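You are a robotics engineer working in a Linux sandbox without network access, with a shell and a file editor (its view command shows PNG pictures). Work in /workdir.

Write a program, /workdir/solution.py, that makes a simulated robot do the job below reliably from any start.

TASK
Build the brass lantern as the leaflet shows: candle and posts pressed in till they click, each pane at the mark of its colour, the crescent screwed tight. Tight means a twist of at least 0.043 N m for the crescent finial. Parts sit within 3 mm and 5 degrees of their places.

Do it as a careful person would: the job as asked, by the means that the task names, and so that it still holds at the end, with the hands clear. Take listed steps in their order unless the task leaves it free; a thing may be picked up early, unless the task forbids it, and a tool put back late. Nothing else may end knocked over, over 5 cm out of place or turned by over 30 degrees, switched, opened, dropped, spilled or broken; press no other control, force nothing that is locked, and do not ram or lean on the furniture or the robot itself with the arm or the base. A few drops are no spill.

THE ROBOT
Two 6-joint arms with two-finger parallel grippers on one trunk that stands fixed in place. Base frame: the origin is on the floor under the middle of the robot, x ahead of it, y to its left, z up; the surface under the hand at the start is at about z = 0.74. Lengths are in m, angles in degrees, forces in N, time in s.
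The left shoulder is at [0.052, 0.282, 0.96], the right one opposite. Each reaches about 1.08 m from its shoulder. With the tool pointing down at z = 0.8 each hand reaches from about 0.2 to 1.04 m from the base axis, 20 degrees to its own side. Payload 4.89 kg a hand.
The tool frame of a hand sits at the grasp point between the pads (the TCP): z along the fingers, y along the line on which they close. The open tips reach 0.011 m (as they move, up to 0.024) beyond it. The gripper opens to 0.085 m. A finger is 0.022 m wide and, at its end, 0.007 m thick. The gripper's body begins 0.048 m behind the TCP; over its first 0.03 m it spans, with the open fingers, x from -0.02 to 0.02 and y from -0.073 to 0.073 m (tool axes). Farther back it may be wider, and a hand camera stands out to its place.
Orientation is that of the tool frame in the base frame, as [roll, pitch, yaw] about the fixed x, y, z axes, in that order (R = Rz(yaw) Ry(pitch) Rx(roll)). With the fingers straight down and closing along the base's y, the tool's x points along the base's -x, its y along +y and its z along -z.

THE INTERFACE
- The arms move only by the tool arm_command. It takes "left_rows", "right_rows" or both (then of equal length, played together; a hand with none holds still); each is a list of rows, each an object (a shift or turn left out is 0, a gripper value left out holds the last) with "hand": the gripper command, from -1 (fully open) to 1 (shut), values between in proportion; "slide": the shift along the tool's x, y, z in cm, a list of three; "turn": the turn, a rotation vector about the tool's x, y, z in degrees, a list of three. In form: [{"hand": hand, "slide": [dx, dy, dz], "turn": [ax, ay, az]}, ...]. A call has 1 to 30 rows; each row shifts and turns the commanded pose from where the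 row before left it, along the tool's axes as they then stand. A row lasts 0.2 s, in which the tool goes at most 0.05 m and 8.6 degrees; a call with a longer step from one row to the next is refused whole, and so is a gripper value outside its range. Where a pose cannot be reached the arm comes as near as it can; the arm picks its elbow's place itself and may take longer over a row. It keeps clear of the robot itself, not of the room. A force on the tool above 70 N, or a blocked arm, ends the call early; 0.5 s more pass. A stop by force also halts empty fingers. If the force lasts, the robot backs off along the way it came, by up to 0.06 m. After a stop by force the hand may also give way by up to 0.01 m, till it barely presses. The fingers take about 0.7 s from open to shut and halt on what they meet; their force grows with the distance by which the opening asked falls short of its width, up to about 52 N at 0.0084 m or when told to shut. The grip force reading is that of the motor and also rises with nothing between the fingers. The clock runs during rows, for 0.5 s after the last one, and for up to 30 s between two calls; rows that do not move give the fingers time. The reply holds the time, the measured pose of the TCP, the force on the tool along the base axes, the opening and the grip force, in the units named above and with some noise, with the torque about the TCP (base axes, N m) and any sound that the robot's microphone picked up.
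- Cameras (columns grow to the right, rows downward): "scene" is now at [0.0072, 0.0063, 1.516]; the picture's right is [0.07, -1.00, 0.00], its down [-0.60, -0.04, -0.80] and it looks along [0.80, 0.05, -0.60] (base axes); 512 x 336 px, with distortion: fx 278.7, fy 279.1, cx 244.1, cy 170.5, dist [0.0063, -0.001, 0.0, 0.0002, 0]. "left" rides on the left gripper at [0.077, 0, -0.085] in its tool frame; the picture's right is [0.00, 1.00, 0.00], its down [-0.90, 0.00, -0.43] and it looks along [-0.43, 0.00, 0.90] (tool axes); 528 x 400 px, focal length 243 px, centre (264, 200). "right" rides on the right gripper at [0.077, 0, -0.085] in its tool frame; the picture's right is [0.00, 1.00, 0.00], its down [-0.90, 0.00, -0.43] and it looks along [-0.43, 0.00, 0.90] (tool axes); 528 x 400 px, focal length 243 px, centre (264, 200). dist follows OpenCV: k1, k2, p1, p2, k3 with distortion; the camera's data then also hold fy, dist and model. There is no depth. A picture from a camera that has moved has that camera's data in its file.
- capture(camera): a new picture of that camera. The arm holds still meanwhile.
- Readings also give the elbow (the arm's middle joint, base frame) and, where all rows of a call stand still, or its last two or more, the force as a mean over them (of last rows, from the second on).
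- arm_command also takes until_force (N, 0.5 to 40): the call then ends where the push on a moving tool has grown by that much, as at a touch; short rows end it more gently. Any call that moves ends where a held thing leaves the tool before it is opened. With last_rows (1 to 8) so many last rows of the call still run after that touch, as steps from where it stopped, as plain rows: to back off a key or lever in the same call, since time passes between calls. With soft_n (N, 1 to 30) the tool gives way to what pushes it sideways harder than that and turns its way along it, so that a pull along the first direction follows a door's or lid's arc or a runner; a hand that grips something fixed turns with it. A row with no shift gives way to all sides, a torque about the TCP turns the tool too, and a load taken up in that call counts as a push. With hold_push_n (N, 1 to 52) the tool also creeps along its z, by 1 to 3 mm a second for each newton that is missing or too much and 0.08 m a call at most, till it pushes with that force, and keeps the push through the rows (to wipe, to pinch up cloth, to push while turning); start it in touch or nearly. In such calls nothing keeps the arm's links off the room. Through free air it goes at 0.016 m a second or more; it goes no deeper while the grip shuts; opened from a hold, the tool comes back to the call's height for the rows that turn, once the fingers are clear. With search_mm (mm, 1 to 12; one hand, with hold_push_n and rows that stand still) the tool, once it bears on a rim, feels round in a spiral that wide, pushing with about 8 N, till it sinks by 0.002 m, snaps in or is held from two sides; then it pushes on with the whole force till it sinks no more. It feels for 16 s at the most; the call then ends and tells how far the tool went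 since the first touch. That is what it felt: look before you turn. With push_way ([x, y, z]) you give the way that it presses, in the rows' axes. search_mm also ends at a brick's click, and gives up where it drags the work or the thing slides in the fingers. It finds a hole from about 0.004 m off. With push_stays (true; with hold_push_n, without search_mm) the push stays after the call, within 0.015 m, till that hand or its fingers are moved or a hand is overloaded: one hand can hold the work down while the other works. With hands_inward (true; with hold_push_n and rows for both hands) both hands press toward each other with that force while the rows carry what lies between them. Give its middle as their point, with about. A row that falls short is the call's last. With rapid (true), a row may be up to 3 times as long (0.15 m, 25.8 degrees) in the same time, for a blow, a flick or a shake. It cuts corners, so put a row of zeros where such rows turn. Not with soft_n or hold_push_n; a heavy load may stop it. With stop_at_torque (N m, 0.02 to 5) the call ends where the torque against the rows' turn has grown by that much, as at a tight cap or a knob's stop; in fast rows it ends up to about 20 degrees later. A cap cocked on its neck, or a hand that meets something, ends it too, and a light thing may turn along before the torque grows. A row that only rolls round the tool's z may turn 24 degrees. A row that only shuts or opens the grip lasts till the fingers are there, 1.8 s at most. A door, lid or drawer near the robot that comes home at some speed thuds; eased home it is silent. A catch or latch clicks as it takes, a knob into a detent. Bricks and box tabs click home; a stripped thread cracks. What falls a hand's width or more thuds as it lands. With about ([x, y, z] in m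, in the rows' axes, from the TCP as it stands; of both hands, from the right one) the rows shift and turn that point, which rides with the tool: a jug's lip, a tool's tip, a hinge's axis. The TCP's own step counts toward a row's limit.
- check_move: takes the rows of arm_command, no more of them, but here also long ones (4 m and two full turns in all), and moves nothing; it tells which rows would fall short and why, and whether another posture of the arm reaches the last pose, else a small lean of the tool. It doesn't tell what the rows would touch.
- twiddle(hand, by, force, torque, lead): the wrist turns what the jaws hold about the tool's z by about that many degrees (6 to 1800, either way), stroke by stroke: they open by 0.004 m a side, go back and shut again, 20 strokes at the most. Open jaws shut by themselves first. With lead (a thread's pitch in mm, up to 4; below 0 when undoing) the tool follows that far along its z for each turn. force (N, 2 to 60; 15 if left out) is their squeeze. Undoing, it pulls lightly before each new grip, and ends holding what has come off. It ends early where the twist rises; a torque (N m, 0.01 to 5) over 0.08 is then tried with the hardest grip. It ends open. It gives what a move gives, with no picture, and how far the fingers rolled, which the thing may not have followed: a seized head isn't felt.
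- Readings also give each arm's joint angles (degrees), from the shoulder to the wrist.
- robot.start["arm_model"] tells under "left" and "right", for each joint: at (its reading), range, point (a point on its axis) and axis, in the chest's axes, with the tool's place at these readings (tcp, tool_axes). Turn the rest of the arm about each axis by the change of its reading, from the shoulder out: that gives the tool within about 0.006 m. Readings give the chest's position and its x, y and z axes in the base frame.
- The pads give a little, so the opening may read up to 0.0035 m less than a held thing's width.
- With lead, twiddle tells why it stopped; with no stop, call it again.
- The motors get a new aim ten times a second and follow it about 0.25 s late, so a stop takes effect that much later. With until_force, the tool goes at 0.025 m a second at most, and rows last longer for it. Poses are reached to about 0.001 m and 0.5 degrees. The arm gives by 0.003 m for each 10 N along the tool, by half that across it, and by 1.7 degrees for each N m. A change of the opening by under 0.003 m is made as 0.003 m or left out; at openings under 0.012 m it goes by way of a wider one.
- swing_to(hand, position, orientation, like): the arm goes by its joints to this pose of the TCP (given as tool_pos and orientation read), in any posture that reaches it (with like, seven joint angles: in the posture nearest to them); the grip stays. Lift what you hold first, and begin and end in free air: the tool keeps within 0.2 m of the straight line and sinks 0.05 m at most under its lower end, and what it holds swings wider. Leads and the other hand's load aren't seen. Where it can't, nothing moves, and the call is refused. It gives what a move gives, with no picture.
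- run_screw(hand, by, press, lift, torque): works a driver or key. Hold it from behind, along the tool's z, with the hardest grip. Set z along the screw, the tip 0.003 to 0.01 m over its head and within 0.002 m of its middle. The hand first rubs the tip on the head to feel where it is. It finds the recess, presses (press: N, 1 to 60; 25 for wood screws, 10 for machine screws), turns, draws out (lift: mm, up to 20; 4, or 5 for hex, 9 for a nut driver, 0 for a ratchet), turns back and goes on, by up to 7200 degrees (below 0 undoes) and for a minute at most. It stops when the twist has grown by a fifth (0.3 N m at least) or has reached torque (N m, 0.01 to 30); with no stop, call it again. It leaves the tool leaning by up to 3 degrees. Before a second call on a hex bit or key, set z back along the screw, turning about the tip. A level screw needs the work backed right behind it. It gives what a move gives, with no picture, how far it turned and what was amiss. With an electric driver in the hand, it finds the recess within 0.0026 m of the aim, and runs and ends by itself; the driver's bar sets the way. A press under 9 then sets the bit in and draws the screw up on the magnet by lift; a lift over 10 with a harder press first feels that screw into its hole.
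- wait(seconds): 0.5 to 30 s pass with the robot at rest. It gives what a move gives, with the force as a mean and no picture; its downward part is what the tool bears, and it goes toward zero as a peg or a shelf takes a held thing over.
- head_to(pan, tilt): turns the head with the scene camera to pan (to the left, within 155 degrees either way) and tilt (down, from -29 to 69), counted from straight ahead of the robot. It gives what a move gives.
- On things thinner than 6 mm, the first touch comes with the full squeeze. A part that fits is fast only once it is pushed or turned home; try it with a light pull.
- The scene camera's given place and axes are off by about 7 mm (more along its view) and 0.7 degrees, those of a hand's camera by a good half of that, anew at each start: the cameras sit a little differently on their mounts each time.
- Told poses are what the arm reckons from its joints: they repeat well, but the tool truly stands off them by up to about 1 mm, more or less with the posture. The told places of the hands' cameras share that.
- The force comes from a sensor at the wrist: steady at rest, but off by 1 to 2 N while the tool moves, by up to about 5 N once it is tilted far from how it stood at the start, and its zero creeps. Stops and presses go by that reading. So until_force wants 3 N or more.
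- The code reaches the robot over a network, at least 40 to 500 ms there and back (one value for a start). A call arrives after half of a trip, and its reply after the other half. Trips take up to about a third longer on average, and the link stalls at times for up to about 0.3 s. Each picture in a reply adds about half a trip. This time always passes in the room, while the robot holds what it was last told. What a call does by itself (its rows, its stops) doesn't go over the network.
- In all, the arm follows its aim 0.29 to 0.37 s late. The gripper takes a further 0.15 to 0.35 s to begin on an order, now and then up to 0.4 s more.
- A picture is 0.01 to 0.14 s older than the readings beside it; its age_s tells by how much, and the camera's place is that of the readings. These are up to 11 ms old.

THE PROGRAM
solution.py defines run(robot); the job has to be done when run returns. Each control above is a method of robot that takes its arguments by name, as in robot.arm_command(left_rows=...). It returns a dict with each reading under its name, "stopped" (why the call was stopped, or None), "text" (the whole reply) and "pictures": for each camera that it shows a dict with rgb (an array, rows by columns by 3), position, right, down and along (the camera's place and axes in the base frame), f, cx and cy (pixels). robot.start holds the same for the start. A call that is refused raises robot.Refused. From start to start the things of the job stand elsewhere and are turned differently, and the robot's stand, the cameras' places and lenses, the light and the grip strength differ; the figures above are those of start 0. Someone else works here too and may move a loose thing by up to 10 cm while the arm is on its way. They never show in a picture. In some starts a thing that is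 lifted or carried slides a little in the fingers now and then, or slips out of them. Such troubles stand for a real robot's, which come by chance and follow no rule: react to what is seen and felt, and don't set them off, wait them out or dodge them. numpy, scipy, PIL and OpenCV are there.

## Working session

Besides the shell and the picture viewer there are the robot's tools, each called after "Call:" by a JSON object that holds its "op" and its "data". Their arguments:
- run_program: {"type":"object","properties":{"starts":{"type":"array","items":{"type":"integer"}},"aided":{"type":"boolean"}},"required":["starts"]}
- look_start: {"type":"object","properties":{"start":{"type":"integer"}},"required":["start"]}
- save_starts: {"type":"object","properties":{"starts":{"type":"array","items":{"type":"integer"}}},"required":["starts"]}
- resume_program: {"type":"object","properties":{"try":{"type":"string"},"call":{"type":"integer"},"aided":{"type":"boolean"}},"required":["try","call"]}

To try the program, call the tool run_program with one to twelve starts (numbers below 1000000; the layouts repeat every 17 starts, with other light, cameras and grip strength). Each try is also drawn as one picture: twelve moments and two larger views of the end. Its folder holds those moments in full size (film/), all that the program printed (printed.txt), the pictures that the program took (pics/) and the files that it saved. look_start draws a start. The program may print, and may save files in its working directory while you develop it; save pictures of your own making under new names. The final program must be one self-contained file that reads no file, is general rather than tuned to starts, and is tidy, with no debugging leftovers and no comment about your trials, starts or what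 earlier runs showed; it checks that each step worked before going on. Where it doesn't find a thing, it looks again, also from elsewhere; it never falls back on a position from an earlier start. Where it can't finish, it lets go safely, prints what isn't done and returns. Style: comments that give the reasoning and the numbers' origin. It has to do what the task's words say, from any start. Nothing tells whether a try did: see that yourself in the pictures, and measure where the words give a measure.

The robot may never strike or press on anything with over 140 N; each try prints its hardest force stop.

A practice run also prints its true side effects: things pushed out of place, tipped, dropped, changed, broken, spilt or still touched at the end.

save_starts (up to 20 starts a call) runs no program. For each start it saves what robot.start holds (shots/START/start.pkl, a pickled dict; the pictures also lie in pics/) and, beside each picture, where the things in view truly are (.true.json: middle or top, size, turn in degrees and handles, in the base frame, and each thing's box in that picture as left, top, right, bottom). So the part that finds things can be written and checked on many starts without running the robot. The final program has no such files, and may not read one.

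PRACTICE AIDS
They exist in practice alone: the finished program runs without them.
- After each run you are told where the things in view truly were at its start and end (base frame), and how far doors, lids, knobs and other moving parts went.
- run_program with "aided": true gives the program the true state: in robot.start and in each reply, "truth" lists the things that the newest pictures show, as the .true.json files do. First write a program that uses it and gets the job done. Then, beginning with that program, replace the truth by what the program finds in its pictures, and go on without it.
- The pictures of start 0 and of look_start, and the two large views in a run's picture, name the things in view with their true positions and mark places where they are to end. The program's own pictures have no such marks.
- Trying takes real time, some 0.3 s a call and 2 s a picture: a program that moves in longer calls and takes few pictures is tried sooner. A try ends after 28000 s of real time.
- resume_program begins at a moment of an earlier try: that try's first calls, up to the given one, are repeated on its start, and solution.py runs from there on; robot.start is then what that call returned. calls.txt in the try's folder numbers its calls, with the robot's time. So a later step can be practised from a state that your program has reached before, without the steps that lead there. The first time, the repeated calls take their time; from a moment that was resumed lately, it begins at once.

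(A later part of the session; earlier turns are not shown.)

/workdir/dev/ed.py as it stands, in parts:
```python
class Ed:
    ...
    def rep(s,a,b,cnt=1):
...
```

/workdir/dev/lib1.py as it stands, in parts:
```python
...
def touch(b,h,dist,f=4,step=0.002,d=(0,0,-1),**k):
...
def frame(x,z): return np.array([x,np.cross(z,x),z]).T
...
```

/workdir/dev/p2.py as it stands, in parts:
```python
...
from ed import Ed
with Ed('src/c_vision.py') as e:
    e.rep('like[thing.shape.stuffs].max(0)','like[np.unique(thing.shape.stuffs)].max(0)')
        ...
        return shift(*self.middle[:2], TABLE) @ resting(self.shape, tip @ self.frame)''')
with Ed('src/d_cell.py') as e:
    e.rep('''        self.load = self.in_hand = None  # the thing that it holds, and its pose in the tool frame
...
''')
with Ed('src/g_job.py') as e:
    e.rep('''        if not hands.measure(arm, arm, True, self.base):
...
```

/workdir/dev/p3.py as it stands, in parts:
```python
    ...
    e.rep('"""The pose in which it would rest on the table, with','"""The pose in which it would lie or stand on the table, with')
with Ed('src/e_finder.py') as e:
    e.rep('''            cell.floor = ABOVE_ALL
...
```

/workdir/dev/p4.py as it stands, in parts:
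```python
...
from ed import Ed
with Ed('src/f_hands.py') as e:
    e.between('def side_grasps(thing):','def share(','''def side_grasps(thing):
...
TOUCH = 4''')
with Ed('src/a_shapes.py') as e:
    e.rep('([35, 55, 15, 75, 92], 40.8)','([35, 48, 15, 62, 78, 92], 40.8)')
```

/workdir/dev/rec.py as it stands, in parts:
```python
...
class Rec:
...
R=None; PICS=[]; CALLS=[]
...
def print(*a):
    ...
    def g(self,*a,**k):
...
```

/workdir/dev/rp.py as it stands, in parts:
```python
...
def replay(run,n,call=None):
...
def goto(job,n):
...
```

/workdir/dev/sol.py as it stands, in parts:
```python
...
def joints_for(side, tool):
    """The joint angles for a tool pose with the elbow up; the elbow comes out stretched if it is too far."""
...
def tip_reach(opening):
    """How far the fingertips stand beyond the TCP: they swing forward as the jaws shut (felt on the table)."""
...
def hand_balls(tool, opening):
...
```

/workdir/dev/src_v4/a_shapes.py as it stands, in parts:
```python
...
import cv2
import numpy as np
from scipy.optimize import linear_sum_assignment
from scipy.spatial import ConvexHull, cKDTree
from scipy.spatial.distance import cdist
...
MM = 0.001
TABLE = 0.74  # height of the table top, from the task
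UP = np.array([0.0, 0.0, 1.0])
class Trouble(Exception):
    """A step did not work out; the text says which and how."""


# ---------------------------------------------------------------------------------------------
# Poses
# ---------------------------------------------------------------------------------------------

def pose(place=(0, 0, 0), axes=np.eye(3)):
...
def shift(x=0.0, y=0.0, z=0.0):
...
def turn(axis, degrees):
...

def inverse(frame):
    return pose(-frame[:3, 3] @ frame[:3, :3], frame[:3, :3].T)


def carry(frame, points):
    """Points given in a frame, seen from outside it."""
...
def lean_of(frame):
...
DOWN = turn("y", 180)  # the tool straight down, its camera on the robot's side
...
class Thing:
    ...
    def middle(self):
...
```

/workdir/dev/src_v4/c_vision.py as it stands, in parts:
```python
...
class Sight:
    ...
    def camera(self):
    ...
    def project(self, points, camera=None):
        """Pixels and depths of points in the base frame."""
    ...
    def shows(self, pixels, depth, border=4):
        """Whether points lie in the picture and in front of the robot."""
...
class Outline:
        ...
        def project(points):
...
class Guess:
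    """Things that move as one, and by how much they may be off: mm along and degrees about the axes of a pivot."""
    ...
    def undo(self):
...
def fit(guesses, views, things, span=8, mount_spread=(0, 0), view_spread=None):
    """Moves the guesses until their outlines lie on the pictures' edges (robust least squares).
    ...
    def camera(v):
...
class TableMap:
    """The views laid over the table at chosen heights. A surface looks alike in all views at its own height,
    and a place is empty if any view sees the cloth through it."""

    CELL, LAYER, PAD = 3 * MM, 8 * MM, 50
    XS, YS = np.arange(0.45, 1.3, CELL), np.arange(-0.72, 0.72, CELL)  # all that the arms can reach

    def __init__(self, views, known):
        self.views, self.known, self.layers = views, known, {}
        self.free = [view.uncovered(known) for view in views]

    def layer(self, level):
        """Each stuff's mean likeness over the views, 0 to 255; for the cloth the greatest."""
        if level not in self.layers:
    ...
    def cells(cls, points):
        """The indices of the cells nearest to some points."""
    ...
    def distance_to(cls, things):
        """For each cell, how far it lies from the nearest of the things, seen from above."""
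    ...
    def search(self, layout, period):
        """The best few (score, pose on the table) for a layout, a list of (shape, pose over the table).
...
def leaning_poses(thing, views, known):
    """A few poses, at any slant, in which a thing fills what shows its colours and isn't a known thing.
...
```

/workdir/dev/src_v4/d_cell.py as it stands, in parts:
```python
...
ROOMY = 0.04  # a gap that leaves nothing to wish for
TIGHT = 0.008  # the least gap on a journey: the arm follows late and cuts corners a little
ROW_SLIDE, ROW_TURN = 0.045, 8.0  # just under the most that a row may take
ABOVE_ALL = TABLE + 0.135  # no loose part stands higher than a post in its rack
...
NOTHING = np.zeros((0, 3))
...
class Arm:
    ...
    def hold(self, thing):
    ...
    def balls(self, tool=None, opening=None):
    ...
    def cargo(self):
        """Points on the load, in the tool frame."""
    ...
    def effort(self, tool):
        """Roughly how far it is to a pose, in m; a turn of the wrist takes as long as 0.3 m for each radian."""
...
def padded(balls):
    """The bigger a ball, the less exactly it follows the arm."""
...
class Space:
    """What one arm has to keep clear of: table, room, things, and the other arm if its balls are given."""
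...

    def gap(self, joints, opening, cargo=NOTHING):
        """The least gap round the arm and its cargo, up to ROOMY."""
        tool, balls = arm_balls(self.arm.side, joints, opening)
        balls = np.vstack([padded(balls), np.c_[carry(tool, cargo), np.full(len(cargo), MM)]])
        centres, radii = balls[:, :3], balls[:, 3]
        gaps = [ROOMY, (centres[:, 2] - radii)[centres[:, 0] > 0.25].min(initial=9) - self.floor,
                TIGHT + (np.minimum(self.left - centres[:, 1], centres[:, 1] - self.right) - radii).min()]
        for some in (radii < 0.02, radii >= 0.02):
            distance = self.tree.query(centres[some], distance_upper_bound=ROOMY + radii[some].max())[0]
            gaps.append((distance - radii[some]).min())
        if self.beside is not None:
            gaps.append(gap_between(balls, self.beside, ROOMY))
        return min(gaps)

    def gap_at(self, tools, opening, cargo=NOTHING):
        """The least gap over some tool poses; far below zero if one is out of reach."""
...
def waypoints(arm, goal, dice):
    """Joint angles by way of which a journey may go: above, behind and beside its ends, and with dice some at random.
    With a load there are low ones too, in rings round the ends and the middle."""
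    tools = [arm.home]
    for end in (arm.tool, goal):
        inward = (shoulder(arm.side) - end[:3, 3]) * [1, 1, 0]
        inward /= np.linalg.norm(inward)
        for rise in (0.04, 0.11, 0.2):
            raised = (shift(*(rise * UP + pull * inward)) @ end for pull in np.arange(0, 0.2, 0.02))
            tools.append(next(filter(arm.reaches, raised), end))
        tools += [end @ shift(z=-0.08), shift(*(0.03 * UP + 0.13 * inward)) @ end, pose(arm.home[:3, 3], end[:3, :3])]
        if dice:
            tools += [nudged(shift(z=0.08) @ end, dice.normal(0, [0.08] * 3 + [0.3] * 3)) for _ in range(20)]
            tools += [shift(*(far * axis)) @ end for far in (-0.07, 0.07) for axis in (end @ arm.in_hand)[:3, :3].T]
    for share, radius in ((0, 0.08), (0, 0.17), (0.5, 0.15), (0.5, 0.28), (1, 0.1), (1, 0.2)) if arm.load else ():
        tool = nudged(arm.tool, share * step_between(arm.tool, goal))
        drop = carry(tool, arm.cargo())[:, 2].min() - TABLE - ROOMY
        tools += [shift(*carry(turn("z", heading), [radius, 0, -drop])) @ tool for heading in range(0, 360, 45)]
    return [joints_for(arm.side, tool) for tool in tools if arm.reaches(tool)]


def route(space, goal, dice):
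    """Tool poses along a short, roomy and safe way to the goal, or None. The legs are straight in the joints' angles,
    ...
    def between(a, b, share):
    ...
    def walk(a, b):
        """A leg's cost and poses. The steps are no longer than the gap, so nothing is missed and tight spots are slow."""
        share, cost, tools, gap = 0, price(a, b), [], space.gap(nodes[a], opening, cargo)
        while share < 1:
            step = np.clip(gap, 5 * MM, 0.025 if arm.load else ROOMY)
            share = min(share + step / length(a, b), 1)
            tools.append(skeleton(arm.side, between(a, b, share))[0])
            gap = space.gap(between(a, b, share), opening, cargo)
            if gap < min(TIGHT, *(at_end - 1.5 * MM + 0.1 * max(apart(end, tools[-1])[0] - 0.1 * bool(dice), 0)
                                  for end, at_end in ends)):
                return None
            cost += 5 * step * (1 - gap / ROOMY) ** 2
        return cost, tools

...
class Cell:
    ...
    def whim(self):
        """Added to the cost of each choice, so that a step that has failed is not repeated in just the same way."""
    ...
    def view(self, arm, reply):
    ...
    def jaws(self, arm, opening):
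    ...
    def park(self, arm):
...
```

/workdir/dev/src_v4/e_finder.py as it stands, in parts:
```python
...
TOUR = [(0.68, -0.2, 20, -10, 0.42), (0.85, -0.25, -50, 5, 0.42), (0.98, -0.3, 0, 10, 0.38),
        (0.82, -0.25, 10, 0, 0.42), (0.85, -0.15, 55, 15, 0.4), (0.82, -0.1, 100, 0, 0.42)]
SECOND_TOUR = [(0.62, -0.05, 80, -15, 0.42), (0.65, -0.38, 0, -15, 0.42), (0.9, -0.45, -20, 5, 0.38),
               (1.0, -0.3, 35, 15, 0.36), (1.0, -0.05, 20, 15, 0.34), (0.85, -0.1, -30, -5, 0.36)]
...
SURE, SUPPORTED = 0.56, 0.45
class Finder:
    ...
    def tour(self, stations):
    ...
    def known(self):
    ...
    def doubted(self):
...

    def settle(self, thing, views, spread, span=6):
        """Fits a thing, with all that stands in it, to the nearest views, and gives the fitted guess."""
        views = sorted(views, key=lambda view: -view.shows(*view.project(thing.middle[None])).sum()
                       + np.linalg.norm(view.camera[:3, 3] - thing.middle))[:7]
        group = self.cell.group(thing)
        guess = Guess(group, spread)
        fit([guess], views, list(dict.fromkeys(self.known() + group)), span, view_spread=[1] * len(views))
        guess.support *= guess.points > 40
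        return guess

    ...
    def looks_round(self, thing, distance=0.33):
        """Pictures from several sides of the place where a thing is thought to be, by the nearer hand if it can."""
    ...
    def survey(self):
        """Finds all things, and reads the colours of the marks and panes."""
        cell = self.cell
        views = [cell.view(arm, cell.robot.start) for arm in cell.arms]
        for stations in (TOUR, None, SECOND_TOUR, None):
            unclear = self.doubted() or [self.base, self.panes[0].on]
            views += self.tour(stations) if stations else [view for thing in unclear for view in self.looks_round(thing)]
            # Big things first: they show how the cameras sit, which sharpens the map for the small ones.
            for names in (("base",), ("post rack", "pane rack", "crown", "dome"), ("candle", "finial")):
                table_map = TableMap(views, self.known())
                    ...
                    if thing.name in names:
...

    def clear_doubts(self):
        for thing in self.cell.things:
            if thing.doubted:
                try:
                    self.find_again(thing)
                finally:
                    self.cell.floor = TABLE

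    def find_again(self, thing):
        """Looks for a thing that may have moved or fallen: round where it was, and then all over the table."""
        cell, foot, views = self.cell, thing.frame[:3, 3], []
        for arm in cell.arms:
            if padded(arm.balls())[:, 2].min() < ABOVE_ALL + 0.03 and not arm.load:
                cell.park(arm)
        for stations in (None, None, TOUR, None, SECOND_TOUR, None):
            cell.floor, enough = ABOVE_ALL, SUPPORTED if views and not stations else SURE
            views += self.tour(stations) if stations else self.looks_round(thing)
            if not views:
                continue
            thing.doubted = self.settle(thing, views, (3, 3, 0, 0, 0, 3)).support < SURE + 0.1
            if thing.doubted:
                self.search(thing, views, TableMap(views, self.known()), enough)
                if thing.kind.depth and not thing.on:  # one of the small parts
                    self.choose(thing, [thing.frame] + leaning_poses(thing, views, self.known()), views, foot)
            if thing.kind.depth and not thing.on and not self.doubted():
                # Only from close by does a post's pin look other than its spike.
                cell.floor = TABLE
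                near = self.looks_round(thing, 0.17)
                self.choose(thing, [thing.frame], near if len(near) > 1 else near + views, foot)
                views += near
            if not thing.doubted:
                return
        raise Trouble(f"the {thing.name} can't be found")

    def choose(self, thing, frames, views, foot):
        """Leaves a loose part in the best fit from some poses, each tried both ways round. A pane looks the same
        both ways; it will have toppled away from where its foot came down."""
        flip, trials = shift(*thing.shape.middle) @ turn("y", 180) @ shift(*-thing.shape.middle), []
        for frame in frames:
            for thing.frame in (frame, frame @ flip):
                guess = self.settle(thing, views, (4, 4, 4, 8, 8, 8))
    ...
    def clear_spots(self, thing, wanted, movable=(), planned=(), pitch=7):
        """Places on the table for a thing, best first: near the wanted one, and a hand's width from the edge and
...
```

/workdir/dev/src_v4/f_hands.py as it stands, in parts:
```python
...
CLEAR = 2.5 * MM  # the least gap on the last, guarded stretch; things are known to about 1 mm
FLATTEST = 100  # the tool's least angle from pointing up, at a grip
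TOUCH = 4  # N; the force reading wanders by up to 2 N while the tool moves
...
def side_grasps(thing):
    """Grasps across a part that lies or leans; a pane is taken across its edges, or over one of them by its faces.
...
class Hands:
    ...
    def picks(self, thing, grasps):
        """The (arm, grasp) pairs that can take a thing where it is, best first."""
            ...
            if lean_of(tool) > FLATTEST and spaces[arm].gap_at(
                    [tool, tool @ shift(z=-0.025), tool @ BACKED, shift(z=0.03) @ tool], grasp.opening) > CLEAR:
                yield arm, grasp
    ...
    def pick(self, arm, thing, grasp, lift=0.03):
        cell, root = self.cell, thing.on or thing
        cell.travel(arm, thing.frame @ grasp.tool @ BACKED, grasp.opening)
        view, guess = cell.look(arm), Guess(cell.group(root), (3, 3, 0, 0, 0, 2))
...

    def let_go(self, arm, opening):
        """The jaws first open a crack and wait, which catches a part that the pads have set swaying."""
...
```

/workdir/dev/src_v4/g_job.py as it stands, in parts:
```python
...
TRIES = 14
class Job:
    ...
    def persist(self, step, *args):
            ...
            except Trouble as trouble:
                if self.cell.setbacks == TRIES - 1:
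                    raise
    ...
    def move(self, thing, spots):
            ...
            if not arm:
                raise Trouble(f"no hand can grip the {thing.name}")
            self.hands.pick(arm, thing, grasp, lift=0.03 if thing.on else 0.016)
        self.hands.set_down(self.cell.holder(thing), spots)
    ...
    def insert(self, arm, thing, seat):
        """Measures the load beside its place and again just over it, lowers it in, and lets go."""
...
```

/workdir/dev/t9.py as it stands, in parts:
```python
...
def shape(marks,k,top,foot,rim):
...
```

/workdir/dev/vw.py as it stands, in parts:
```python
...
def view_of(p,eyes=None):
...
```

View /workdir/view/a.png

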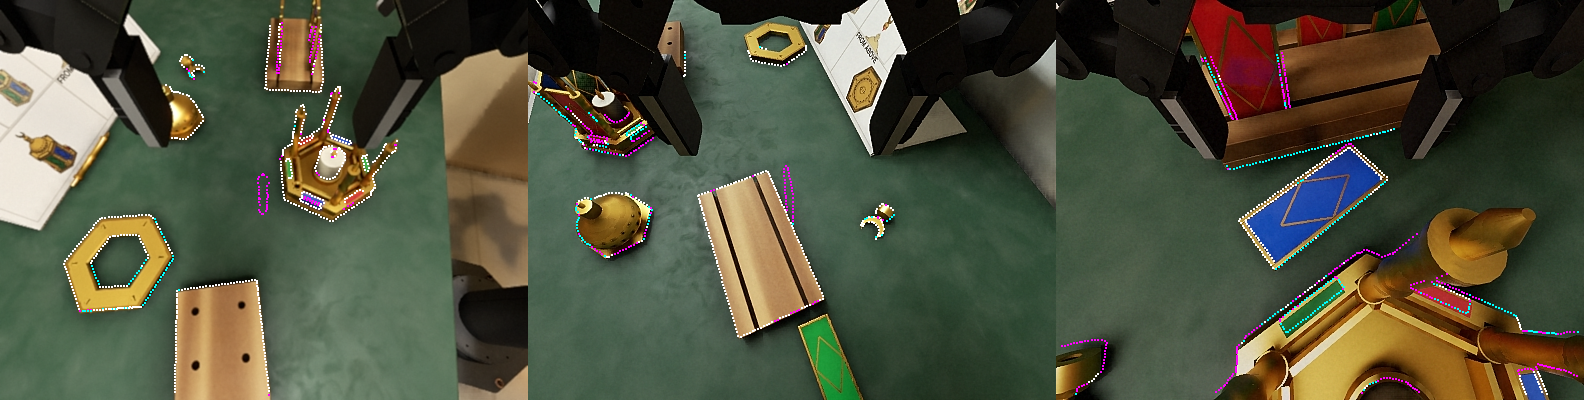

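```bash
cd /workdir && grep -n -B12 -A8 "candle can't" runs/025_start76/log.txt | cut -c1-330; echo; grep -n -B5 -A6 "finial can't be put" runs/025_start75/log.txt | cut -c1-300; echo; grep -n -B6 -A6 "pane isn't where" runs/025_start72/log.txt | cut -c1-300; echo; grep -n -B8 -A8 "post isn't where" runs/025_start80/log.txt | cut -c1-300
```

```text
18-[85 176s] choose candle  [928.7 146.5 757.9] axis [-0.02, -1.0, 0.0] [(185, 0.86), (183, 0.76), (97, 0.0), (74, 0.0), (106, 0.15), (113, 0.0), (115, 0.07), (96, 0.16), (113, 0.0), (95, 0.14)] truth (array([-0.7, -0.5,  0.1]), 90)
19-[91 189s] choose candle NOT FOUND [928.7 146.5 757.9] axis [-0.02, -1.0, -0.0] [(257, 0.0), (266, 0.0)] truth (array([-88.7,  32.5,   0.1]), 90)
20-[100 209s] search candle NOT FOUND [(200, 0.37), (116, 0.09), (210, 0.3), (138, 0.25), (196, 0.36), (145, 0.14), (171, 0.28), (219, 0.15), (193, 0.12), (300, 0.04)]
21-[100 209s] choose candle NOT FOUND [1159.5  160.4  760.9] axis [0.4, -0.88, -0.24] [(209, 0.38), (177, 0.34), (196, 0.35), (190, 0.36), (201, 0.37), (182, 0.32), (192, 0.36), (206, 0.22), (199, 0.25), (203, 0.4)] truth (array([-319.5,   18.6,   -2.9]), 90)
22-[126 258s] search candle NOT FOUND [(248, 0.33), (256, 0.29), (213, 0.37), (269, 0.33), (165, 0.23), (229, 0.31), (293, 0.15), (246, 0.12), (236, 0.14), (253, 0.12), (68, 0.11), (109, 0.12), (323, 0.04)]
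23-[126 258s] choose candle NOT FOUND [1163.2  128.8  760.8] axis [0.02, -1.0, 0.03] [(232, 0.35), (192, 0.32), (227, 0.35), (214, 0.34), (218, 0.37), (217, 0.32), (214, 0.36), (209, 0.37), (209, 0.36), (207, 0.34)] truth (array([-323.2,   50.2,   -2.8]), 90)
24-[126 258s] search candle NOT FOUND [(248, 0.33), (256, 0.29), (213, 0.37), (269, 0.33), (165, 0.23), (229, 0.31), (293, 0.15), (246, 0.12), (236, 0.14), (253, 0.12), (68, 0.11), (109, 0.12), (323, 0.04)]
25-[126 258s] choose candle NOT FOUND [1163.2  128.8  760.8] axis [0.02, -1.0, 0.03] [(232, 0.35), (192, 0.32), (227, 0.35), (214, 0.34), (218, 0.37), (217, 0.32), (214, 0.36), (209, 0.37), (209, 0.36), (207, 0.34)] truth (array([-323.2,   50.2,   -2.8]), 90)
26-[152 324s] search candle NOT FOUND [(258, 0.31), (245, 0.34), (257, 0.33), (226, 0.35), (192, 0.23), (193, 0.16), (256, 0.19), (263, 0.14), (239, 0.13), (95, 0.07), (113, 0.12), (131, 0.12), (362, 0.07)]
27-[152 324s] choose candle NOT FOUND [842.3 196.2 758.1] axis [0.14, 0.97, -0.2] [(239, 0.34), (186, 0.35), (513, 0.42), (537, 0.22), (487, 0.28), (575, 0.18), (459, 0.25), (530, 0.16)] truth (array([ -2.3, -17.2,  -0.1]), 90)
28-[160 345s] search candle NOT FOUND [(258, 0.31), (245, 0.34), (257, 0.33), (226, 0.35), (192, 0.23), (193, 0.16), (263, 0.14), (239, 0.13), (248, 0.17), (95, 0.07), (113, 0.12), (131, 0.12), (362, 0.07)]
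29-[160 345s] choose candle NOT FOUND [1167.4  125.5  758. ] axis [0.05, -1.0, 0.0] [(239, 0.34), (186, 0.35), (492, 0.27), (568, 0.18), (499, 0.29), (537, 0.19), (455, 0.19), (545, 0.17)] truth (array([-327.4,   53.5,   -0. ]), 90)
30:[160 345s] Trying again: the candle can't be found.
31-[186 399s] search candle [839.7 178.8 758. ] [(265, 0.87), (265, 0.86), (178, 0.15), (174, 0.12), (162, 0.13), (163, 0.2), (95, 0.13), (124, 0.1), (210, 0.07)]
32-[186 399s] choose candle  [839.6 178.9 758. ] axis [-0.21, -0.98, -0.0] [(269, 0.88), (271, 0.76), (301, 0.22), (291, 0.23), (297, 0.23), (309, 0.23), (287, 0.24), (301, 0.21), (289, 0.12), (241, 0.13)] truth (array([ 0.4,  0.1, -0. ]), 90)
33-[191 416s] choose candle  [840.  178.6 757.9] axis [-0.22, -0.98, 0.0] [(174, 0.78), (169, 0.38)] truth (array([-0. ,  0.4,  0.1]), 90)
34-[200 439s] pick candle left tilt 0 w 35.6 [] F [ 0.4 -0.7 -1.7]
35-[205 451s]  measure True rough [-0.2 -0.7  0.  -0.6 -0.2  1.3] base [0. 0. 0.] 148/0.74 145/0.74 147/0.73 141/0.10 148/0.74 149/0.73 148/0.73 149/0.73 145/0.21 165/0.15 [] truth (array([-0. , -0.7, -0.9]), 48)
36-[209 460s]  close candle True [(50.0, [0.5, -2.7, 1.3]), (50.0, [0.5, -2.9, 1.2]), (35.6, [0.5, -3.5, 1.4])]
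37-[216 474s]  measure True rough [-0.5  0.9 -0.3 -0.4  0.5  0.1] base [-0.7  0.3  0.1] 114/0.64 116/0.63 115/0.64 114/0.63 116/0.63 115/0.63 111/0.63 114/0.65 104/0.32 118/0.22 [('base', 500, 0.81)] truth (array([-1.2, -0.4,  0.3]), 0)
38-[220 483s]  measure True fine [-0.1  0.  -0.  -0.   0.1 -0.1] base [ 0.6 -0.1 -0.1] 119/0.49 [('base', 631, 0.74)] truth (array([-1. ,  0.1,  0.1]), 1)

144-[738 1410s]  press (np.True_, False) start [-0.7  0. ] (-0.1 -0.2 1.4|-0 -0 2) (-0.0 0.2 1.5|-0 -2 4) (-0.0 0.2 1.5|-0 -1 4)
145-[743 1417s]  check dome 0.2 [[('dome', 30, 0.61), ('base', 420, 0.71)]] truth (array([-1. ,  0.3,  0.7]), 0)
146-[743 1417s] Done: dome.
147-[743 1417s] cpu 235 mem 352
148-[751 1432s] pick finial right tilt 27 w 22.7 [] F [1.5 0.2 0.1]
149:[759 1447s] Trying again: the finial can't be put in as it is held.
150-[777 1474s] choose finial  [ 935.3 -172.8  745.6] axis [-0.82, -0.53, -0.22] [(350, 0.79), (339, 0.17)] truth (array([-2.3, -1.2,  2.4]), 105)
151-[785 1485s] pick finial right tilt 13 w 22.7 [] F [ 0.7  1.  -0.4]
152-[790 1502s]  measure True rough [-0.  -1.7  0.4  0.8  0.4  1.1] base [0. 0. 0.] 150/0.78 154/0.78 153/0.77 153/0.62 156/0.79 151/0.78 155/0.78 151/0.81 152/0.68 145/0.44 [] truth (array([ 0.4, -0.1,  1.5]), 47)
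153-[794 1508s]  close finial True [(23.5, [-0.6, 0.2, -1.0]), (23.5, [-0.8, 0.3, -1.1]), (3.9, [-1.3, -0.5, 1.0])]
154-[801 1525s]  measure True rough [ 1.  -0.1 -0.  -0.1 -1.7 -0. ] base [ 0.1  0.4 -0.4] 20/0.74 17/0.78 16/0.76 17/0.69 18/0.76 17/0.72 1/1.00 17/0.75 22/0.27 62/0.34 [('base', 487, 0.64)] truth (array([-0.7, -0. ,  0.5]), 0)
155-[805 1536s]  measure True fine [-0.  0.  0.  0.  0. -0.] base [ 0.   0.3 -0. ] 1/0.00 [('base', 499, 0.63)] truth (array([ 0. , -0.2,  0.3]), 2)

108-[524 1074s] pick pane right tilt 0 w 4.3 [] F [-0.3 -0.2 -0.3]
109-[524 1074s] DROP pane at 13 of 20 (0.16 of 0.23 m) [ 743.6 -160.1  799.9]
110-[526 1083s] Trying again: the pane slipped out of the right hand.
111-[537 1105s] search pane NOT FOUND [(78, 0.19), (82, 0.15), (183, 0.02), (192, 0.04), (188, 0.06), (188, 0.05), (78, 0.1)]
112-[537 1105s] choose pane  [ 752.3 -165.2  789.8] axis [0.0, 0.0, 1.0] [(82, 0.29), (82, 0.29), (247, 0.52), (246, 0.52)] truth (array([0.7, 0.2, 0.3]), 0)
113-[545 1122s] choose pane  [ 752.1 -165.4  789.8] axis [0.0, 0.0, 1.0] [(484, 0.73), (485, 0.73)] truth (array([0.9, 0.4, 0.2]), 0)
114:[548 1130s] Trying again: the pane isn't where it was.
115-[558 1146s] search pane [ 784.8 -126.3  742.2] [(290, 0.71), (290, 0.71), (80, 0.21), (191, 0.3), (82, 0.2), (155, 0.08), (205, 0.06), (197, 0.05), (177, 0.06), (74, 0.02)]
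116-[558 1146s] choose pane  [ 785.1 -126.1  742.3] axis [0.65, 0.76, -0.0] [(286, 0.72), (288, 0.72), (71, 0.11), (71, 0.11), (73, 0.11), (72, 0.12)] truth (array([ 0.9,  0.1, -0.3]), 90)
117-[563 1162s] choose pane  [ 785.9 -126.2  742.3] axis [0.65, 0.76, 0.0] [(408, 0.91), (410, 0.91)] truth (array([ 0.1,  0.2, -0.3]), 90)
118-[572 1183s] pick pane right tilt 0 w 41.0 [] F [-0.6 -0.5 -0.9]
119-[578 1202s]  measure True rough [-0.6  0.1 -0.3  0.1  0.3  0.6] base [0. 0. 0.] 228/0.58 222/0.56 247/0.36 257/0.30 221/0.56 227/0.55 228/0.57 215/0.24 175/0.36 217/0.20 [] truth (array([-0.5,  0.5,  0.1]), 45)
120-[582 1210s]  close pane True [(18.3, [0.3, 0.6, 1.7]), (18.3, [0.0, 0.1, 1.7]), (4.3, [-0.1, 0.4, 2.0])]

72-[404 765s] Trying again: the post slipped out of the left hand.
73-[414 783s] search post [730.1 -41.3 746.8] [(183, 0.77), (186, 0.84), (43, 0.03), (40, 0.02), (33, 0.0), (45, 0.07), (48, 0.04), (39, 0.03), (106, 0.07)]
74-[414 783s] choose post  [730.8 -41.3 746.8] axis [-1.0, -0.09, 0.0] [(187, 0.89), (183, 0.86), (61, 0.1), (67, 0.07)] truth (array([ 0.2, -0.7, -0.8]), 90)
75-[420 797s] choose post  [730.9 -41.2 746.8] axis [-1.0, -0.09, 0.0] [(319, 0.89), (326, 0.72)] truth (array([ 0.1, -0.8, -0.8]), 90)
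76-[428 812s] pick post right tilt 0 w 12.3 [] F [-0.6 -0.1 -0.9]
77-[436 830s] moved post [723.  162.  746.8]
78-[436 830s] Trying again: the post had to be moved to where it can be gripped well.
79-[454 860s] choose post  [724.4 161.6 746.7] axis [-1.0, -0.09, -0.0] [(426, 0.61), (429, 0.48)] truth (array([ 68.6, -55.6,  -0.7]), 90)
80:[457 867s] Trying again: the post isn't where it was.
81-[467 886s] search post [794.9 106.3 746.8] [(186, 0.95), (181, 0.88), (194, 0.69), (97, 0.04), (64, 0.05), (55, 0.03), (120, 0.05), (108, 0.07), (111, 0.05), (44, 0.05)]
82-[467 886s] choose post  [795.4 106.  746.8] axis [-1.0, 0.02, -0.0] [(187, 0.95), (188, 0.92), (14, 0.37), (18, 0.44), (20, 0.43), (20, 0.3), (16, 0.19), (16, 0.25), (11, 0.48), (14, 0.4)] truth (array([-2.4,  0. , -0.8]), 90)
83-[475 898s] choose post  [793.6 107.2 746.8] axis [-1.0, 0.02, 0.0] [(431, 0.79), (440, 0.65)] truth (array([-0.6, -1.2, -0.8]), 90)
84-[483 914s] pick post left tilt 0 w 12.3 [] F [0.7 0.4 0.1]
85-[488 926s]  measure True rough [-0.7 -0.4 -0.   0.5  0.5 -0.7] base [0. 0. 0.] 79/0.66 77/0.66 96/0.33 117/0.13 86/0.25 77/0.65 88/0.24 79/0.32 90/0.20 75/0.13 [] truth (array([ 0.6,  0.3, -1. ]), 45)
86-[492 933s]  close post True [(29.3, [1.6, -0.1, 1.4]), (29.3, [1.6, 0.4, 0.7]), (12.3, [1.4, 0.0, 0.9])]
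87-[500 950s]  measure True rough [-0.3 -0.9 -0.4 -0.6  0.2  1.2] base [-0.5  1.1 -0.1] 80/0.87 77/0.87 79/0.71 83/0.58 77/0.88 80/0.88 46/0.12 78/0.89 43/0.04 90/0.59 [('base', 826, 0.72)] truth (array([-0.1, -0.8, -1.2]), 1)
88-[504 958s]  measure True fine [ 0.1  0.  -0.   0.  -0.  -0. ] base [ 0.6  0.1 -0. ] 55/0.72 [('base', 1077, 0.71)] truth (array([-0.2, -1.2, -1.3]), 0)
```

```bash
cd /workdir && for s in 72 75 76 77 79 80 81 84; do echo "== $s"; sed -n '/Done: crown/,/Done: dome/p' runs/025_start$s/log.txt | grep "measure\|press\|Trying" | cut -c1-250; done
```

```text
== 72
[754 1600s]  measure True rough [ 0.9 -0.4 -0.   0.1 -0.9  0.3] base [-1.5 -1.8  0.1] 206/0.73 206/0.72 206/0.72 207/0.72 206/0.72 207/0.73 195/0.22 223/0.24 195/0.13 239/0.13 [('base', 407, 0.75)] truth (array([-0.3,  0.9,  0.3]), 0)
[758 1610s]  measure True fine [-0.8  0.4  0.1  0.1  0.3 -0.1] base [-0.3  0.7 -0.2] 87/0.46 [('base', 609, 0.63)] truth (array([ 1.3,  1. , -0.5]), 1)
[766 1625s]  press (np.True_, False) start [-0.6  0.5] (-0.2 0.6 0.5|0 -1 4) (-0.3 0.6 0.6|0 0 2)
== 75
[725 1385s]  measure True rough [ 0.3  0.   0.9  0.3 -0.2  0. ] base [ 0.5 -0.4  0.1] 169/0.71 169/0.72 169/0.71 170/0.26 168/0.40 168/0.72 163/0.24 164/0.54 175/0.06 172/0.21 [('base', 372, 0.71)] truth (array([-0.5,  0.4, -0.5]), 0)
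[729 1396s]  measure True fine [ 0.1 -0.1  0.  -0.  -0.  -0.1] base [-0.3 -0.2  0. ] 59/0.68 [('base', 435, 0.7)] truth (array([-0.9,  0.7, -0.7]), 0)
[738 1410s]  press (np.True_, False) start [-0.7  0. ] (-0.1 -0.2 1.4|-0 -0 2) (-0.0 0.2 1.5|-0 -2 4) (-0.0 0.2 1.5|-0 -1 4)
== 76
[965 2138s] Trying again: the dome slipped out of the right hand.
[992 2194s]  measure True rough [ 0.1  0.7  0.7  1.  -0.3  0.1] base [ 0.5  0.4 -0.2] 193/0.82 192/0.82 192/0.82 192/0.82 192/0.82 192/0.82 182/0.25 192/0.82 172/0.10 208/0.13 [('base', 427, 0.74)] truth (array([-0.2,  0.4, -0.3]), 0)
[996 2206s]  measure True fine [ 0.2  0.5 -0.3  0.1 -0.1  0. ] base [ 0.4  0.2 -0. ] 64/0.59 [('base', 508, 0.62)] truth (array([-0.9, -0.2,  0.4]), 1)
[1005 2223s]  press (np.True_, False) start [ 0.2 -0.9] (0.6 -0.5 0.6|0 -0 1) (0.6 -0.6 0.5|1 -0 4) (0.6 -0.6 0.5|1 -0 5)
== 77
[973 1820s] Trying again: the dome slipped out of the right hand.
[997 1860s] STOP stopped in row 6 (right hand): the held thing left the tool; the commanded pose is now the measured one
[997 1860s] Trying again: the dome slipped out of the right hand.
[1026 1912s]  measure True rough [ 0.   0.4  0.9  0.2  0.1 -0.1] base [-0.3  0.2 -0.2] 173/0.78 173/0.78 173/0.78 174/0.73 176/0.73 173/0.78 175/0.34 171/0.70 177/0.22 166/0.18 [('base', 380, 0.62)] truth (array([ 0.2,  0.8, -0.5]), 0)
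[1030 1923s]  measure True fine [-0.2 -0.1 -0.1  0.   0.1 -0. ] base [ 0.  -0.1  0.2] 51/0.55 [('base', 494, 0.67)] truth (array([-0.1,  0.4, -0.9]), 0)
[1039 1937s]  press (np.True_, False) start [-0.5 -0.6] (-0.3 0.6 1.0|0 0 2) (-0.3 0.6 0.9|0 -0 5) (-0.3 0.6 0.9|0 -0 5)
== 79
[754 1616s]  measure True rough [ 0.8  0.6  0.3  0.8 -1.1  1.1] base [-0.4 -1.3 -0.1] 154/0.74 156/0.74 155/0.74 155/0.75 156/0.74 156/0.75 144/0.30 156/0.75 132/0.24 163/0.32 [('base', 340, 0.68)] truth (array([-0. ,  0.2, -0.4]), 0)
[758 1626s]  measure True fine [-0.8 -0.  -0.1 -0.1  0.3  0.1] base [-0.1  0.2 -0.2] 66/0.66 [('base', 558, 0.48)] truth (array([ 0.9,  0.5, -0.3]), 1)
[765 1639s]  press (np.True_, False) start [0.2 0.2] (-0.0 -0.4 0.4|-0 -1 3) (-0.0 -0.3 0.4|0 -0 2)
== 80
[807 1600s]  measure True rough [ 0.1  0.   0.3  0.  -0.2 -0. ] base [-1.5  0.2  0.1] 209/0.64 208/0.65 208/0.65 203/0.37 208/0.63 208/0.65 195/0.21 208/0.25 176/0.12 264/0.11 [('base', 401, 0.71)] truth (array([ 0.2, -1.5, -0.5]), 0)
[811 1611s]  measure True fine [-0.6  0.1 -0.4 -0.1  0.2  0.1] base [0.4 0.1 0.2] 82/0.65 [('base', 601, 0.58)] truth (array([-0.5, -1.4,  0.3]), 0)
[819 1624s]  press (np.True_, False) start [ 0.3 -0.8] (0.3 -0.4 0.3|-1 1 4) (0.3 -0.4 0.3|-1 0 2)
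== 81
[886 1712s]  measure True rough [-0.6  0.7  0.5  0.8  0.3  0. ] base [-1.   0.1  0.2] 215/0.73 214/0.72 214/0.72 214/0.21 212/0.60 214/0.73 188/0.18 213/0.73 158/0.08 234/0.12 [('base', 475, 0.78)] truth (array([ 1.2,  0.3, -1.2]), 1)
[890 1722s]  measure True fine [-0.6  0.6 -0.1  0.   0.1 -0.1] base [-0.1 -0.2  0.1] 91/0.56 [('base', 575, 0.78)] truth (array([ 2.2, -0.3, -0.1]), 1)
[899 1737s]  press (np.True_, False) start [ 0.  -0.8] (-0.0 -0.6 1.0|-0 0 1) (-0.1 -0.7 0.9|-0 -0 4) (-0.1 -0.7 0.9|-0 -0 4)
== 84
[863 1996s] Trying again: the dome slipped out of the left hand.
[888 2049s]  measure True rough [ 0.5  1.1  0.4  0.6 -0.2  0.1] base [-0.1  1.3 -0.2] 219/0.64 222/0.64 221/0.65 231/0.17 219/0.65 221/0.65 195/0.15 230/0.30 182/0.13 243/0.16 [('base', 430, 0.52)] truth (array([-0.6, -1.5,  0.2]), 0)
[892 2060s]  measure True fine [ 0.6  0.2 -0.4  0.  -0.1  0.1] base [-0.3 -0.3  0.1] 121/0.44 [('base', 558, 0.57)] truth (array([-0.6, -1.4, -0. ]), 0)
[900 2077s]  press (np.True_, False) start [ 0.  -0.1] (-0.4 -0.3 0.1|1 0 4) (-0.4 -0.3 0.1|1 0 2)
```

```bash
cd /workdir && cat > /tmp/e2.py <<'E'
import sys; sys.path.insert(0,'dev')
from ed import Ed
with Ed('src/a_shapes.py') as e:
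    e.rep('''def inverse(frame):
    return pose(-frame[:3, 3] @ frame[:3, :3], frame[:3, :3].T)


''','')
    e.rep('''import numpy as np
from scipy.optimize import linear_sum_assignment
''','''import numpy as np
from numpy.linalg import inv as inverse
''')
    e.rep('''    """A step did not work out; the text says which and how."""
''','''    """A step did not work out; the text says which and how."""


class Lost(Trouble):
    """A thing is nowhere on the table, so there is no use in trying again."""
''')
with Ed('src/c_vision.py') as e:
    e.rep('np.arange(-0.72, 0.72, CELL)','np.arange(-0.78, 0.78, CELL)')
with Ed('src/d_cell.py') as e:
    e.rep('''ROW_SLIDE, ROW_TURN =''','''SLIDE = 0.02  # how far a part can slide down in the fingers unnoticed: they overlap it by little more
ROW_SLIDE, ROW_TURN =''')
    e.rep('''    def gap(self, joints, opening, cargo=NOTHING):
''','''    def snags(self, tool, cargo):
        """Whether the cargo would catch on something if it had slid down in the fingers."""
        return np.isfinite(self.tree.query(carry(tool, cargo) - SLIDE * UP, distance_upper_bound=5 * MM)[0]).any()

    def gap(self, joints, opening, cargo=NOTHING):
''')
    e.rep('''        drop = carry(tool, arm.cargo())[:, 2].min() - TABLE - ROOMY
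''','''        drop = carry(tool, arm.cargo())[:, 2].min() - TABLE - ROOMY if radius > 0.09 else 0
''')
    e.rep('''            cost += 5 * step * (1 - gap / ROOMY) ** 2
''','''            cost += step * (5 * (1 - gap / ROOMY) ** 2 + 30 * space.snags(tools[-1], cargo))
''')
with Ed('src/e_finder.py') as e:
    e.rep('''    def settle(self, thing, views, spread, span=6):
        """Fits a thing, with all that stands in it, to the nearest views, and gives the fitted guess."""
        views = sorted(views, key=lambda view: -view.shows(*view.project(thing.middle[None])).sum()
                       + np.linalg.norm(view.camera[:3, 3] - thing.middle))[:7]
        group = self.cell.group(thing)
        guess = Guess(group, spread)
        fit([guess], views, list(dict.fromkeys(self.known() + group)), span, view_spread=[1] * len(views))
''','''    def settle(self, thing, views, spread, alone=False):
        """Fits a thing, alone or with all that stands in it, to the nearest views, and gives the fitted guess."""
        views = sorted(views, key=lambda view: -view.shows(*view.project(thing.middle[None])).sum()
                       + np.linalg.norm(view.camera[:3, 3] - thing.middle))[:7]
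        guess = Guess([thing] if alone else self.cell.group(thing), spread)
        things = list(dict.fromkeys(self.known() + self.cell.group(thing.on or thing)))
        fit([guess], views, things, 6, view_spread=[1] * len(views))
''')
    e.rep('''        for stations in (TOUR, None, SECOND_TOUR, None):
            unclear = self.doubted() or [self.base, self.panes[0].on]
''','''        for count, stations in enumerate((TOUR, None, SECOND_TOUR, None) * 2):
            if count == 4:  # someone may have moved a thing between the pictures
                views = []
                for thing in cell.things:
                    thing.doubted = not thing.on
            unclear = self.doubted() or [self.base, self.panes[0].on]
''')
    e.between('''    def clear_doubts(self):''','''    def choose(''','''    def clear_doubts(self):
        """Finds all doubted things again. With a hand full, the free one may not get to see them all; only the base can't wait."""
        for thing in self.cell.things:
            if thing.doubted:
                try:
                    found = self.find_again(thing)
                finally:
                    self.cell.floor = TABLE
                if not found and (thing is self.base or not any(arm.load for arm in self.cell.arms)):
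                    raise Lost(f"the {thing.name} can't be found")

    def find_again(self, thing):
        """Looks for a thing that may have moved or fallen: round where it was, and then all over the table.
        Each tour begins with new pictures, as the thing may have moved on since the last."""
        cell, foot, views = self.cell, thing.frame[:3, 3], []
        before = Guess(cell.group(thing), np.zeros(6))
        for arm in cell.arms:
            if padded(arm.balls())[:, 2].min() < ABOVE_ALL + 0.03 and not arm.load:
                cell.park(arm)
        for stations in (None, None, TOUR, None, SECOND_TOUR + TOUR, None, TOUR, None):
            cell.floor, enough = ABOVE_ALL, SUPPORTED if views and not stations else SURE
            views = self.tour(stations) if stations else views + self.looks_round(thing)
            if not views:
                continue
            thing.doubted = self.settle(thing, views, (3, 3, 0, 0, 0, 3)).support < SURE + 0.1
            if thing.doubted:
                self.search(thing, views, TableMap(views, self.known()), enough)
                if thing.kind.depth and not thing.on:  # one of the small parts
                    self.choose(thing, [thing.frame] + leaning_poses(thing, views, self.known()), views, foot)
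                elif thing.doubted and "rack" in thing.name:
                    self.take_stock(thing, views)
            if thing.kind.side_grip and not (thing.doubted or thing.on) and all(other.kind.side_grip for other in self.doubted()):
                # Nothing tall is astray, so the hand can go low. Only from there does a post's pin look other than its spike.
                cell.floor = TABLE
                near = self.looks_round(thing, 0.17)
                self.choose(thing, [thing.frame], near if len(near) > 1 else near + views, foot)
                views += near
            if not thing.doubted:
                return True
        before.undo()
        return False

    def take_stock(self, rack, views):
        """If the rack itself is seen where it is thought to be, the parts that aren't seen in it have to be looked for."""
        if self.settle(rack, views, np.zeros(6), alone=True).support > SUPPORTED:
            for part in self.cell.group(rack)[1:]:
                if self.settle(part, views, (1, 1, 0, 2, 2, 2)).support < SUPPORTED - 0.1:
                    part.on, part.doubted = None, True

''')
with Ed('src/f_hands.py') as e:
    e.rep('''FLATTEST =''','''LIFT = 0.018 + SLIDE + TIGHT  # out of a rack's 18 mm deep groove, even if the part slides in the fingers
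FLATTEST =''')
    e.rep('shift(z=0.03) @ tool], grasp.opening)','shift(z=LIFT if thing.on else 0.03) @ tool], grasp.opening)')
    e.rep('''        cell, root = self.cell, thing.on or thing
''','''        cell, root, lift = self.cell, thing.on or thing, LIFT if thing.on else lift
''')
    e.rep('''    def let_go(self, arm, opening):''','''    def drag(self, thing):
        """Draws a low part toward open cloth with the shut fingertips pressed lightly on it, and tells whether it could."""
        cell, skin = self.cell, carry(thing.frame, thing.shape.skin)
        top = skin[np.argmax(skin[:, 2] - 0.3 * np.linalg.norm((skin - thing.middle)[:, :2], axis=1))]
        room, touches = TableMap.distance_to([other for other in cell.things if other is not thing]), []
        for arm in cell.arms:
            space = Space(cell, arm, spared=[thing])
            space.floor = TABLE - CLEAR
            for tilt, spin in product(range(-60, 61, 15), range(0, 360, 20)):  # when tilted, the fingers touch with an edge
                tool = shift(*top) @ turn("z", spin) @ turn("y", tilt) @ DOWN @ shift(0.011 * np.sign(tilt), 0, -tip_reach(0))
                if not arm.load and top[2] < TABLE + 0.06 and space.gap_at([tool, shift(z=0.03) @ tool], 0) > CLEAR:
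                    touches.append((abs(tilt) / 100 + 0.2 * arm.effort(tool) + cell.whim(), space, tool))
        ways = [np.r_[spot - thing.middle[:2], 0] for spot in self.finder.clear_spots(thing, thing.middle[:2])]
        for way in (way * min(1, 0.1 / np.linalg.norm(way)) for way in ways if np.linalg.norm(way) > 0.04):
            shifts = [shift(*share * way) for share in np.linspace(0, 1, 9)]
            overlaps = [(room[TableMap.cells(carry(step, skin))] == 0).sum() for step in shifts]
            for _, space, tool in sorted(touches, key=lambda touch: touch[0]) if max(overlaps) == overlaps[0] else ():
                if space.gap_at([step @ tool for step in shifts], 0) > CLEAR:
                    arm, thing.doubted = space.arm, True
                    cell.jaws(arm, 0)
                    cell.travel(arm, shift(z=0.03) @ tool)
                    if cell.glide(arm, shift(z=-0.003) @ tool, 0.003, until_force=TOUCH):
                        cell.glide(arm, shift(*way) @ arm.tool, 0.005, hold_push_n=TOUCH, push_way=(-arm.tool[2, :3]).tolist())
                    cell.glide(arm, shift(z=0.03) @ arm.tool, 0.005)
                    return True
        return False

    def let_go(self, arm, opening):''')
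with Ed('src/g_job.py') as e:
    e.rep('''                if self.cell.setbacks == TRIES - 1:''','''                if self.cell.setbacks == TRIES - 1 or isinstance(trouble, Lost):''')
    e.rep('''                raise Trouble(f"no hand can grip the {thing.name}")
            self.hands.pick(arm, thing, grasp, lift=0.03 if thing.on else 0.016)''','''                drawn = thing.kind.depth and not thing.on and self.hands.drag(thing)
                raise Trouble(f"the {thing.name} had to be drawn into the open" if drawn else f"no hand can grip the {thing.name}")
            self.hands.pick(arm, thing, grasp, lift=0.016)''')
E
python /tmp/e2.py && cd dev && export OMP_NUM_THREADS=1 OPENBLAS_NUM_THREADS=1 && cat > t39.py <<'E'
from rp import *
import time
class Done(Exception): pass
for run,n,name in(('025_start72',385,'post'),('025_start75',683,'pane'),('025_start80',624,'pane')):
    job=replay(run,n+2); c=job.cell; L,R=c.arms
    P=[p for p in job.P if p['n']>n][0]
    for t,(nm,col,F,on,d) in zip(c.things,P['state']): t.frame,t.on=F,c.things[on] if on is not None else None
    t=next(t for t in c.things if t.name==name and not t.on); print(run,t.middle,c.left,c.right)
    for a in c.arms: a.load=None
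    print(' picks',len(list(job.hands.picks(t,side_grasps(t)))))
    c.jaws=lambda *a:None
    def travel(a,g): print('  travel',a.name,g[:3,3],'tilt',180-lean_of(g),'lowest',(lambda b:(b[:,2]-b[:,3]).min())(hand_balls(g,0))-.03); a.tool=g
    def glide(a,g,*k,**o): print('  glide',(g[:3,3]-a.tool[:3,3])*1e3,o); a.tool=g; return True
    c.travel,c.glide=travel,glide; t0=time.time(); print(job.hands.drag(t),time.time()-t0)
# the carry that dragged the rack
job=replay('025_start74',627); c=job.cell; L,R=c.arms; goto(job,631); t=min(job.finder.panes,key=lambda p:np.linalg.norm(p.middle-R.tool[:3,3])); R.hold(t); goto(job,633)
R.tool=shift(z=.016)@R.tool; R.joints=joints_for(1,R.tool); t.frame=R.tool@R.in_hand
r=[x for x in job.C if x['n']==635][0]['r']; goal=pose(r['right_tool_pos'],Rotation.from_euler('xyz',r['right_orientation'],degrees=True).as_matrix())
sp=Space(c,R,beside=L.balls()); w=route(sp,goal,None); print([((T@R.in_hand)[:3,3]*1e3).round().astype(int).tolist()+[int(sp.snags(T,R.cargo()))] for T in w])
# the rack without two of its panes
job=replay('025_start74',675); c=job.cell; f=job.finder; eyes={}; V=[view_of(p,eyes) for p in job.P if 657<p['n']<=667]; rack=c.things[2]; rack.doubted=True
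f.search(rack,V,TableMap(V,f.known()),SURE); print(rack.doubted,rack.middle,f.settle(rack,V,np.zeros(6),True).support,[f.settle(p,V,(1,1,0,2,2,2)).support for p in c.group(rack)[1:]])
f.take_stock(rack,V); print([p.doubted for p in f.panes],f.settle(rack,V,(3,3,0,0,0,3)).support)
for p in f.panes:
    if p.doubted:
        f.search(p,V,TableMap(V,f.known()),SURE); print(p.colour,p.doubted,p.middle,p.on and p.on.name); f.choose(p,[p.frame]+leaning_poses(p,V,f.known()),V,p.frame[:3,3]); print('   ',p.doubted,p.middle)
E
timeout 550 python t39.py
```

```text
025_start72 [1.09 0.04 0.75] 0.6480000000000012 -0.6659999999999999
 picks 0
False 0.2817685604095459
025_start75 [ 0.93 -0.59  0.74] 0.59 -0.756
 picks 6
  travel right [ 0.93 -0.59  0.8 ] tilt 0.0 lowest 0.7444500000000002
  glide [  0.   0. -33.] {'until_force': 4}
  glide [-99.99  -1.23   0.  ] {'hold_push_n': 4, 'push_way': [1.2246467991473532e-16, -0.0, 1.0]}
  glide [ 0.  0. 30.] {}
True 0.42296409606933594
025_start80 [ 0.78 -0.17  0.74] 0.6330000000000011 -0.6659999999999999
 picks 0
  travel right [ 0.78 -0.17  0.8 ] tilt 0.0 lowest 0.7444500000000004
  glide [  0.   0. -33.] {'until_force': 4}
  glide [25.39 96.72  0.  ] {'hold_push_n': 4, 'push_way': [1.2246467991473532e-16, -0.0, 1.0]}
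  glide [ 0.  0. 30.] {}
True 1.432927131652832
[[709, -359, 794, 0], [693, -343, 794, 0], [675, -326, 794, 0], [668, -320, 794, 0], [668, -320, 794, 0], [681, -300, 792, 0], [693, -278, 790, 0], [705, -256, 787, 0], [715, -233, 784, 0], [723, -209, 780, 0], [724, -206, 780, 0], [724, -206, 780, 0], [739, -193, 782, 0], [753, -179, 784, 0], [765, -164, 786, 0], [777, -149, 787, 0], [787, -134, 788, 0], [797, -119, 789, 0], [805, -103, 790, 0], [812, -87, 790, 0], [818, -71, 790, 0], [823, -55, 790, 0], [827, -40, 790, 0], [830, -24, 789, 0], [832, -8, 788, 0], [832, 8, 787, 0], [831, 23, 786, 0], [829, 38, 784, 0], [826, 53, 783, 0], [822, 68, 781, 0], [820, 74, 780, 0], [820, 74, 780, 0], [804, 78, 784, 0], [782, 80, 787, 0], [755, 79, 788, 0], [723, 74, 788, 0], [720, 74, 788, 0]]
True [ 0.73 -0.28  0.75] 0.8048983094453628 [np.float64(0.5530961174755654), np.float64(0.5684535197629663), np.float64(0.5373512240168825), np.float64(0.08469483397137097), np.float64(0.05380549149917129)]
[False, False, False, False, True, True] 0.6459100553438245
6 True [ 0.81 -0.12  0.74] None
    False [ 0.81 -0.12  0.74]
4 False [ 0.8  -0.08  0.74] None
    False [ 0.8  -0.08  0.74]
```

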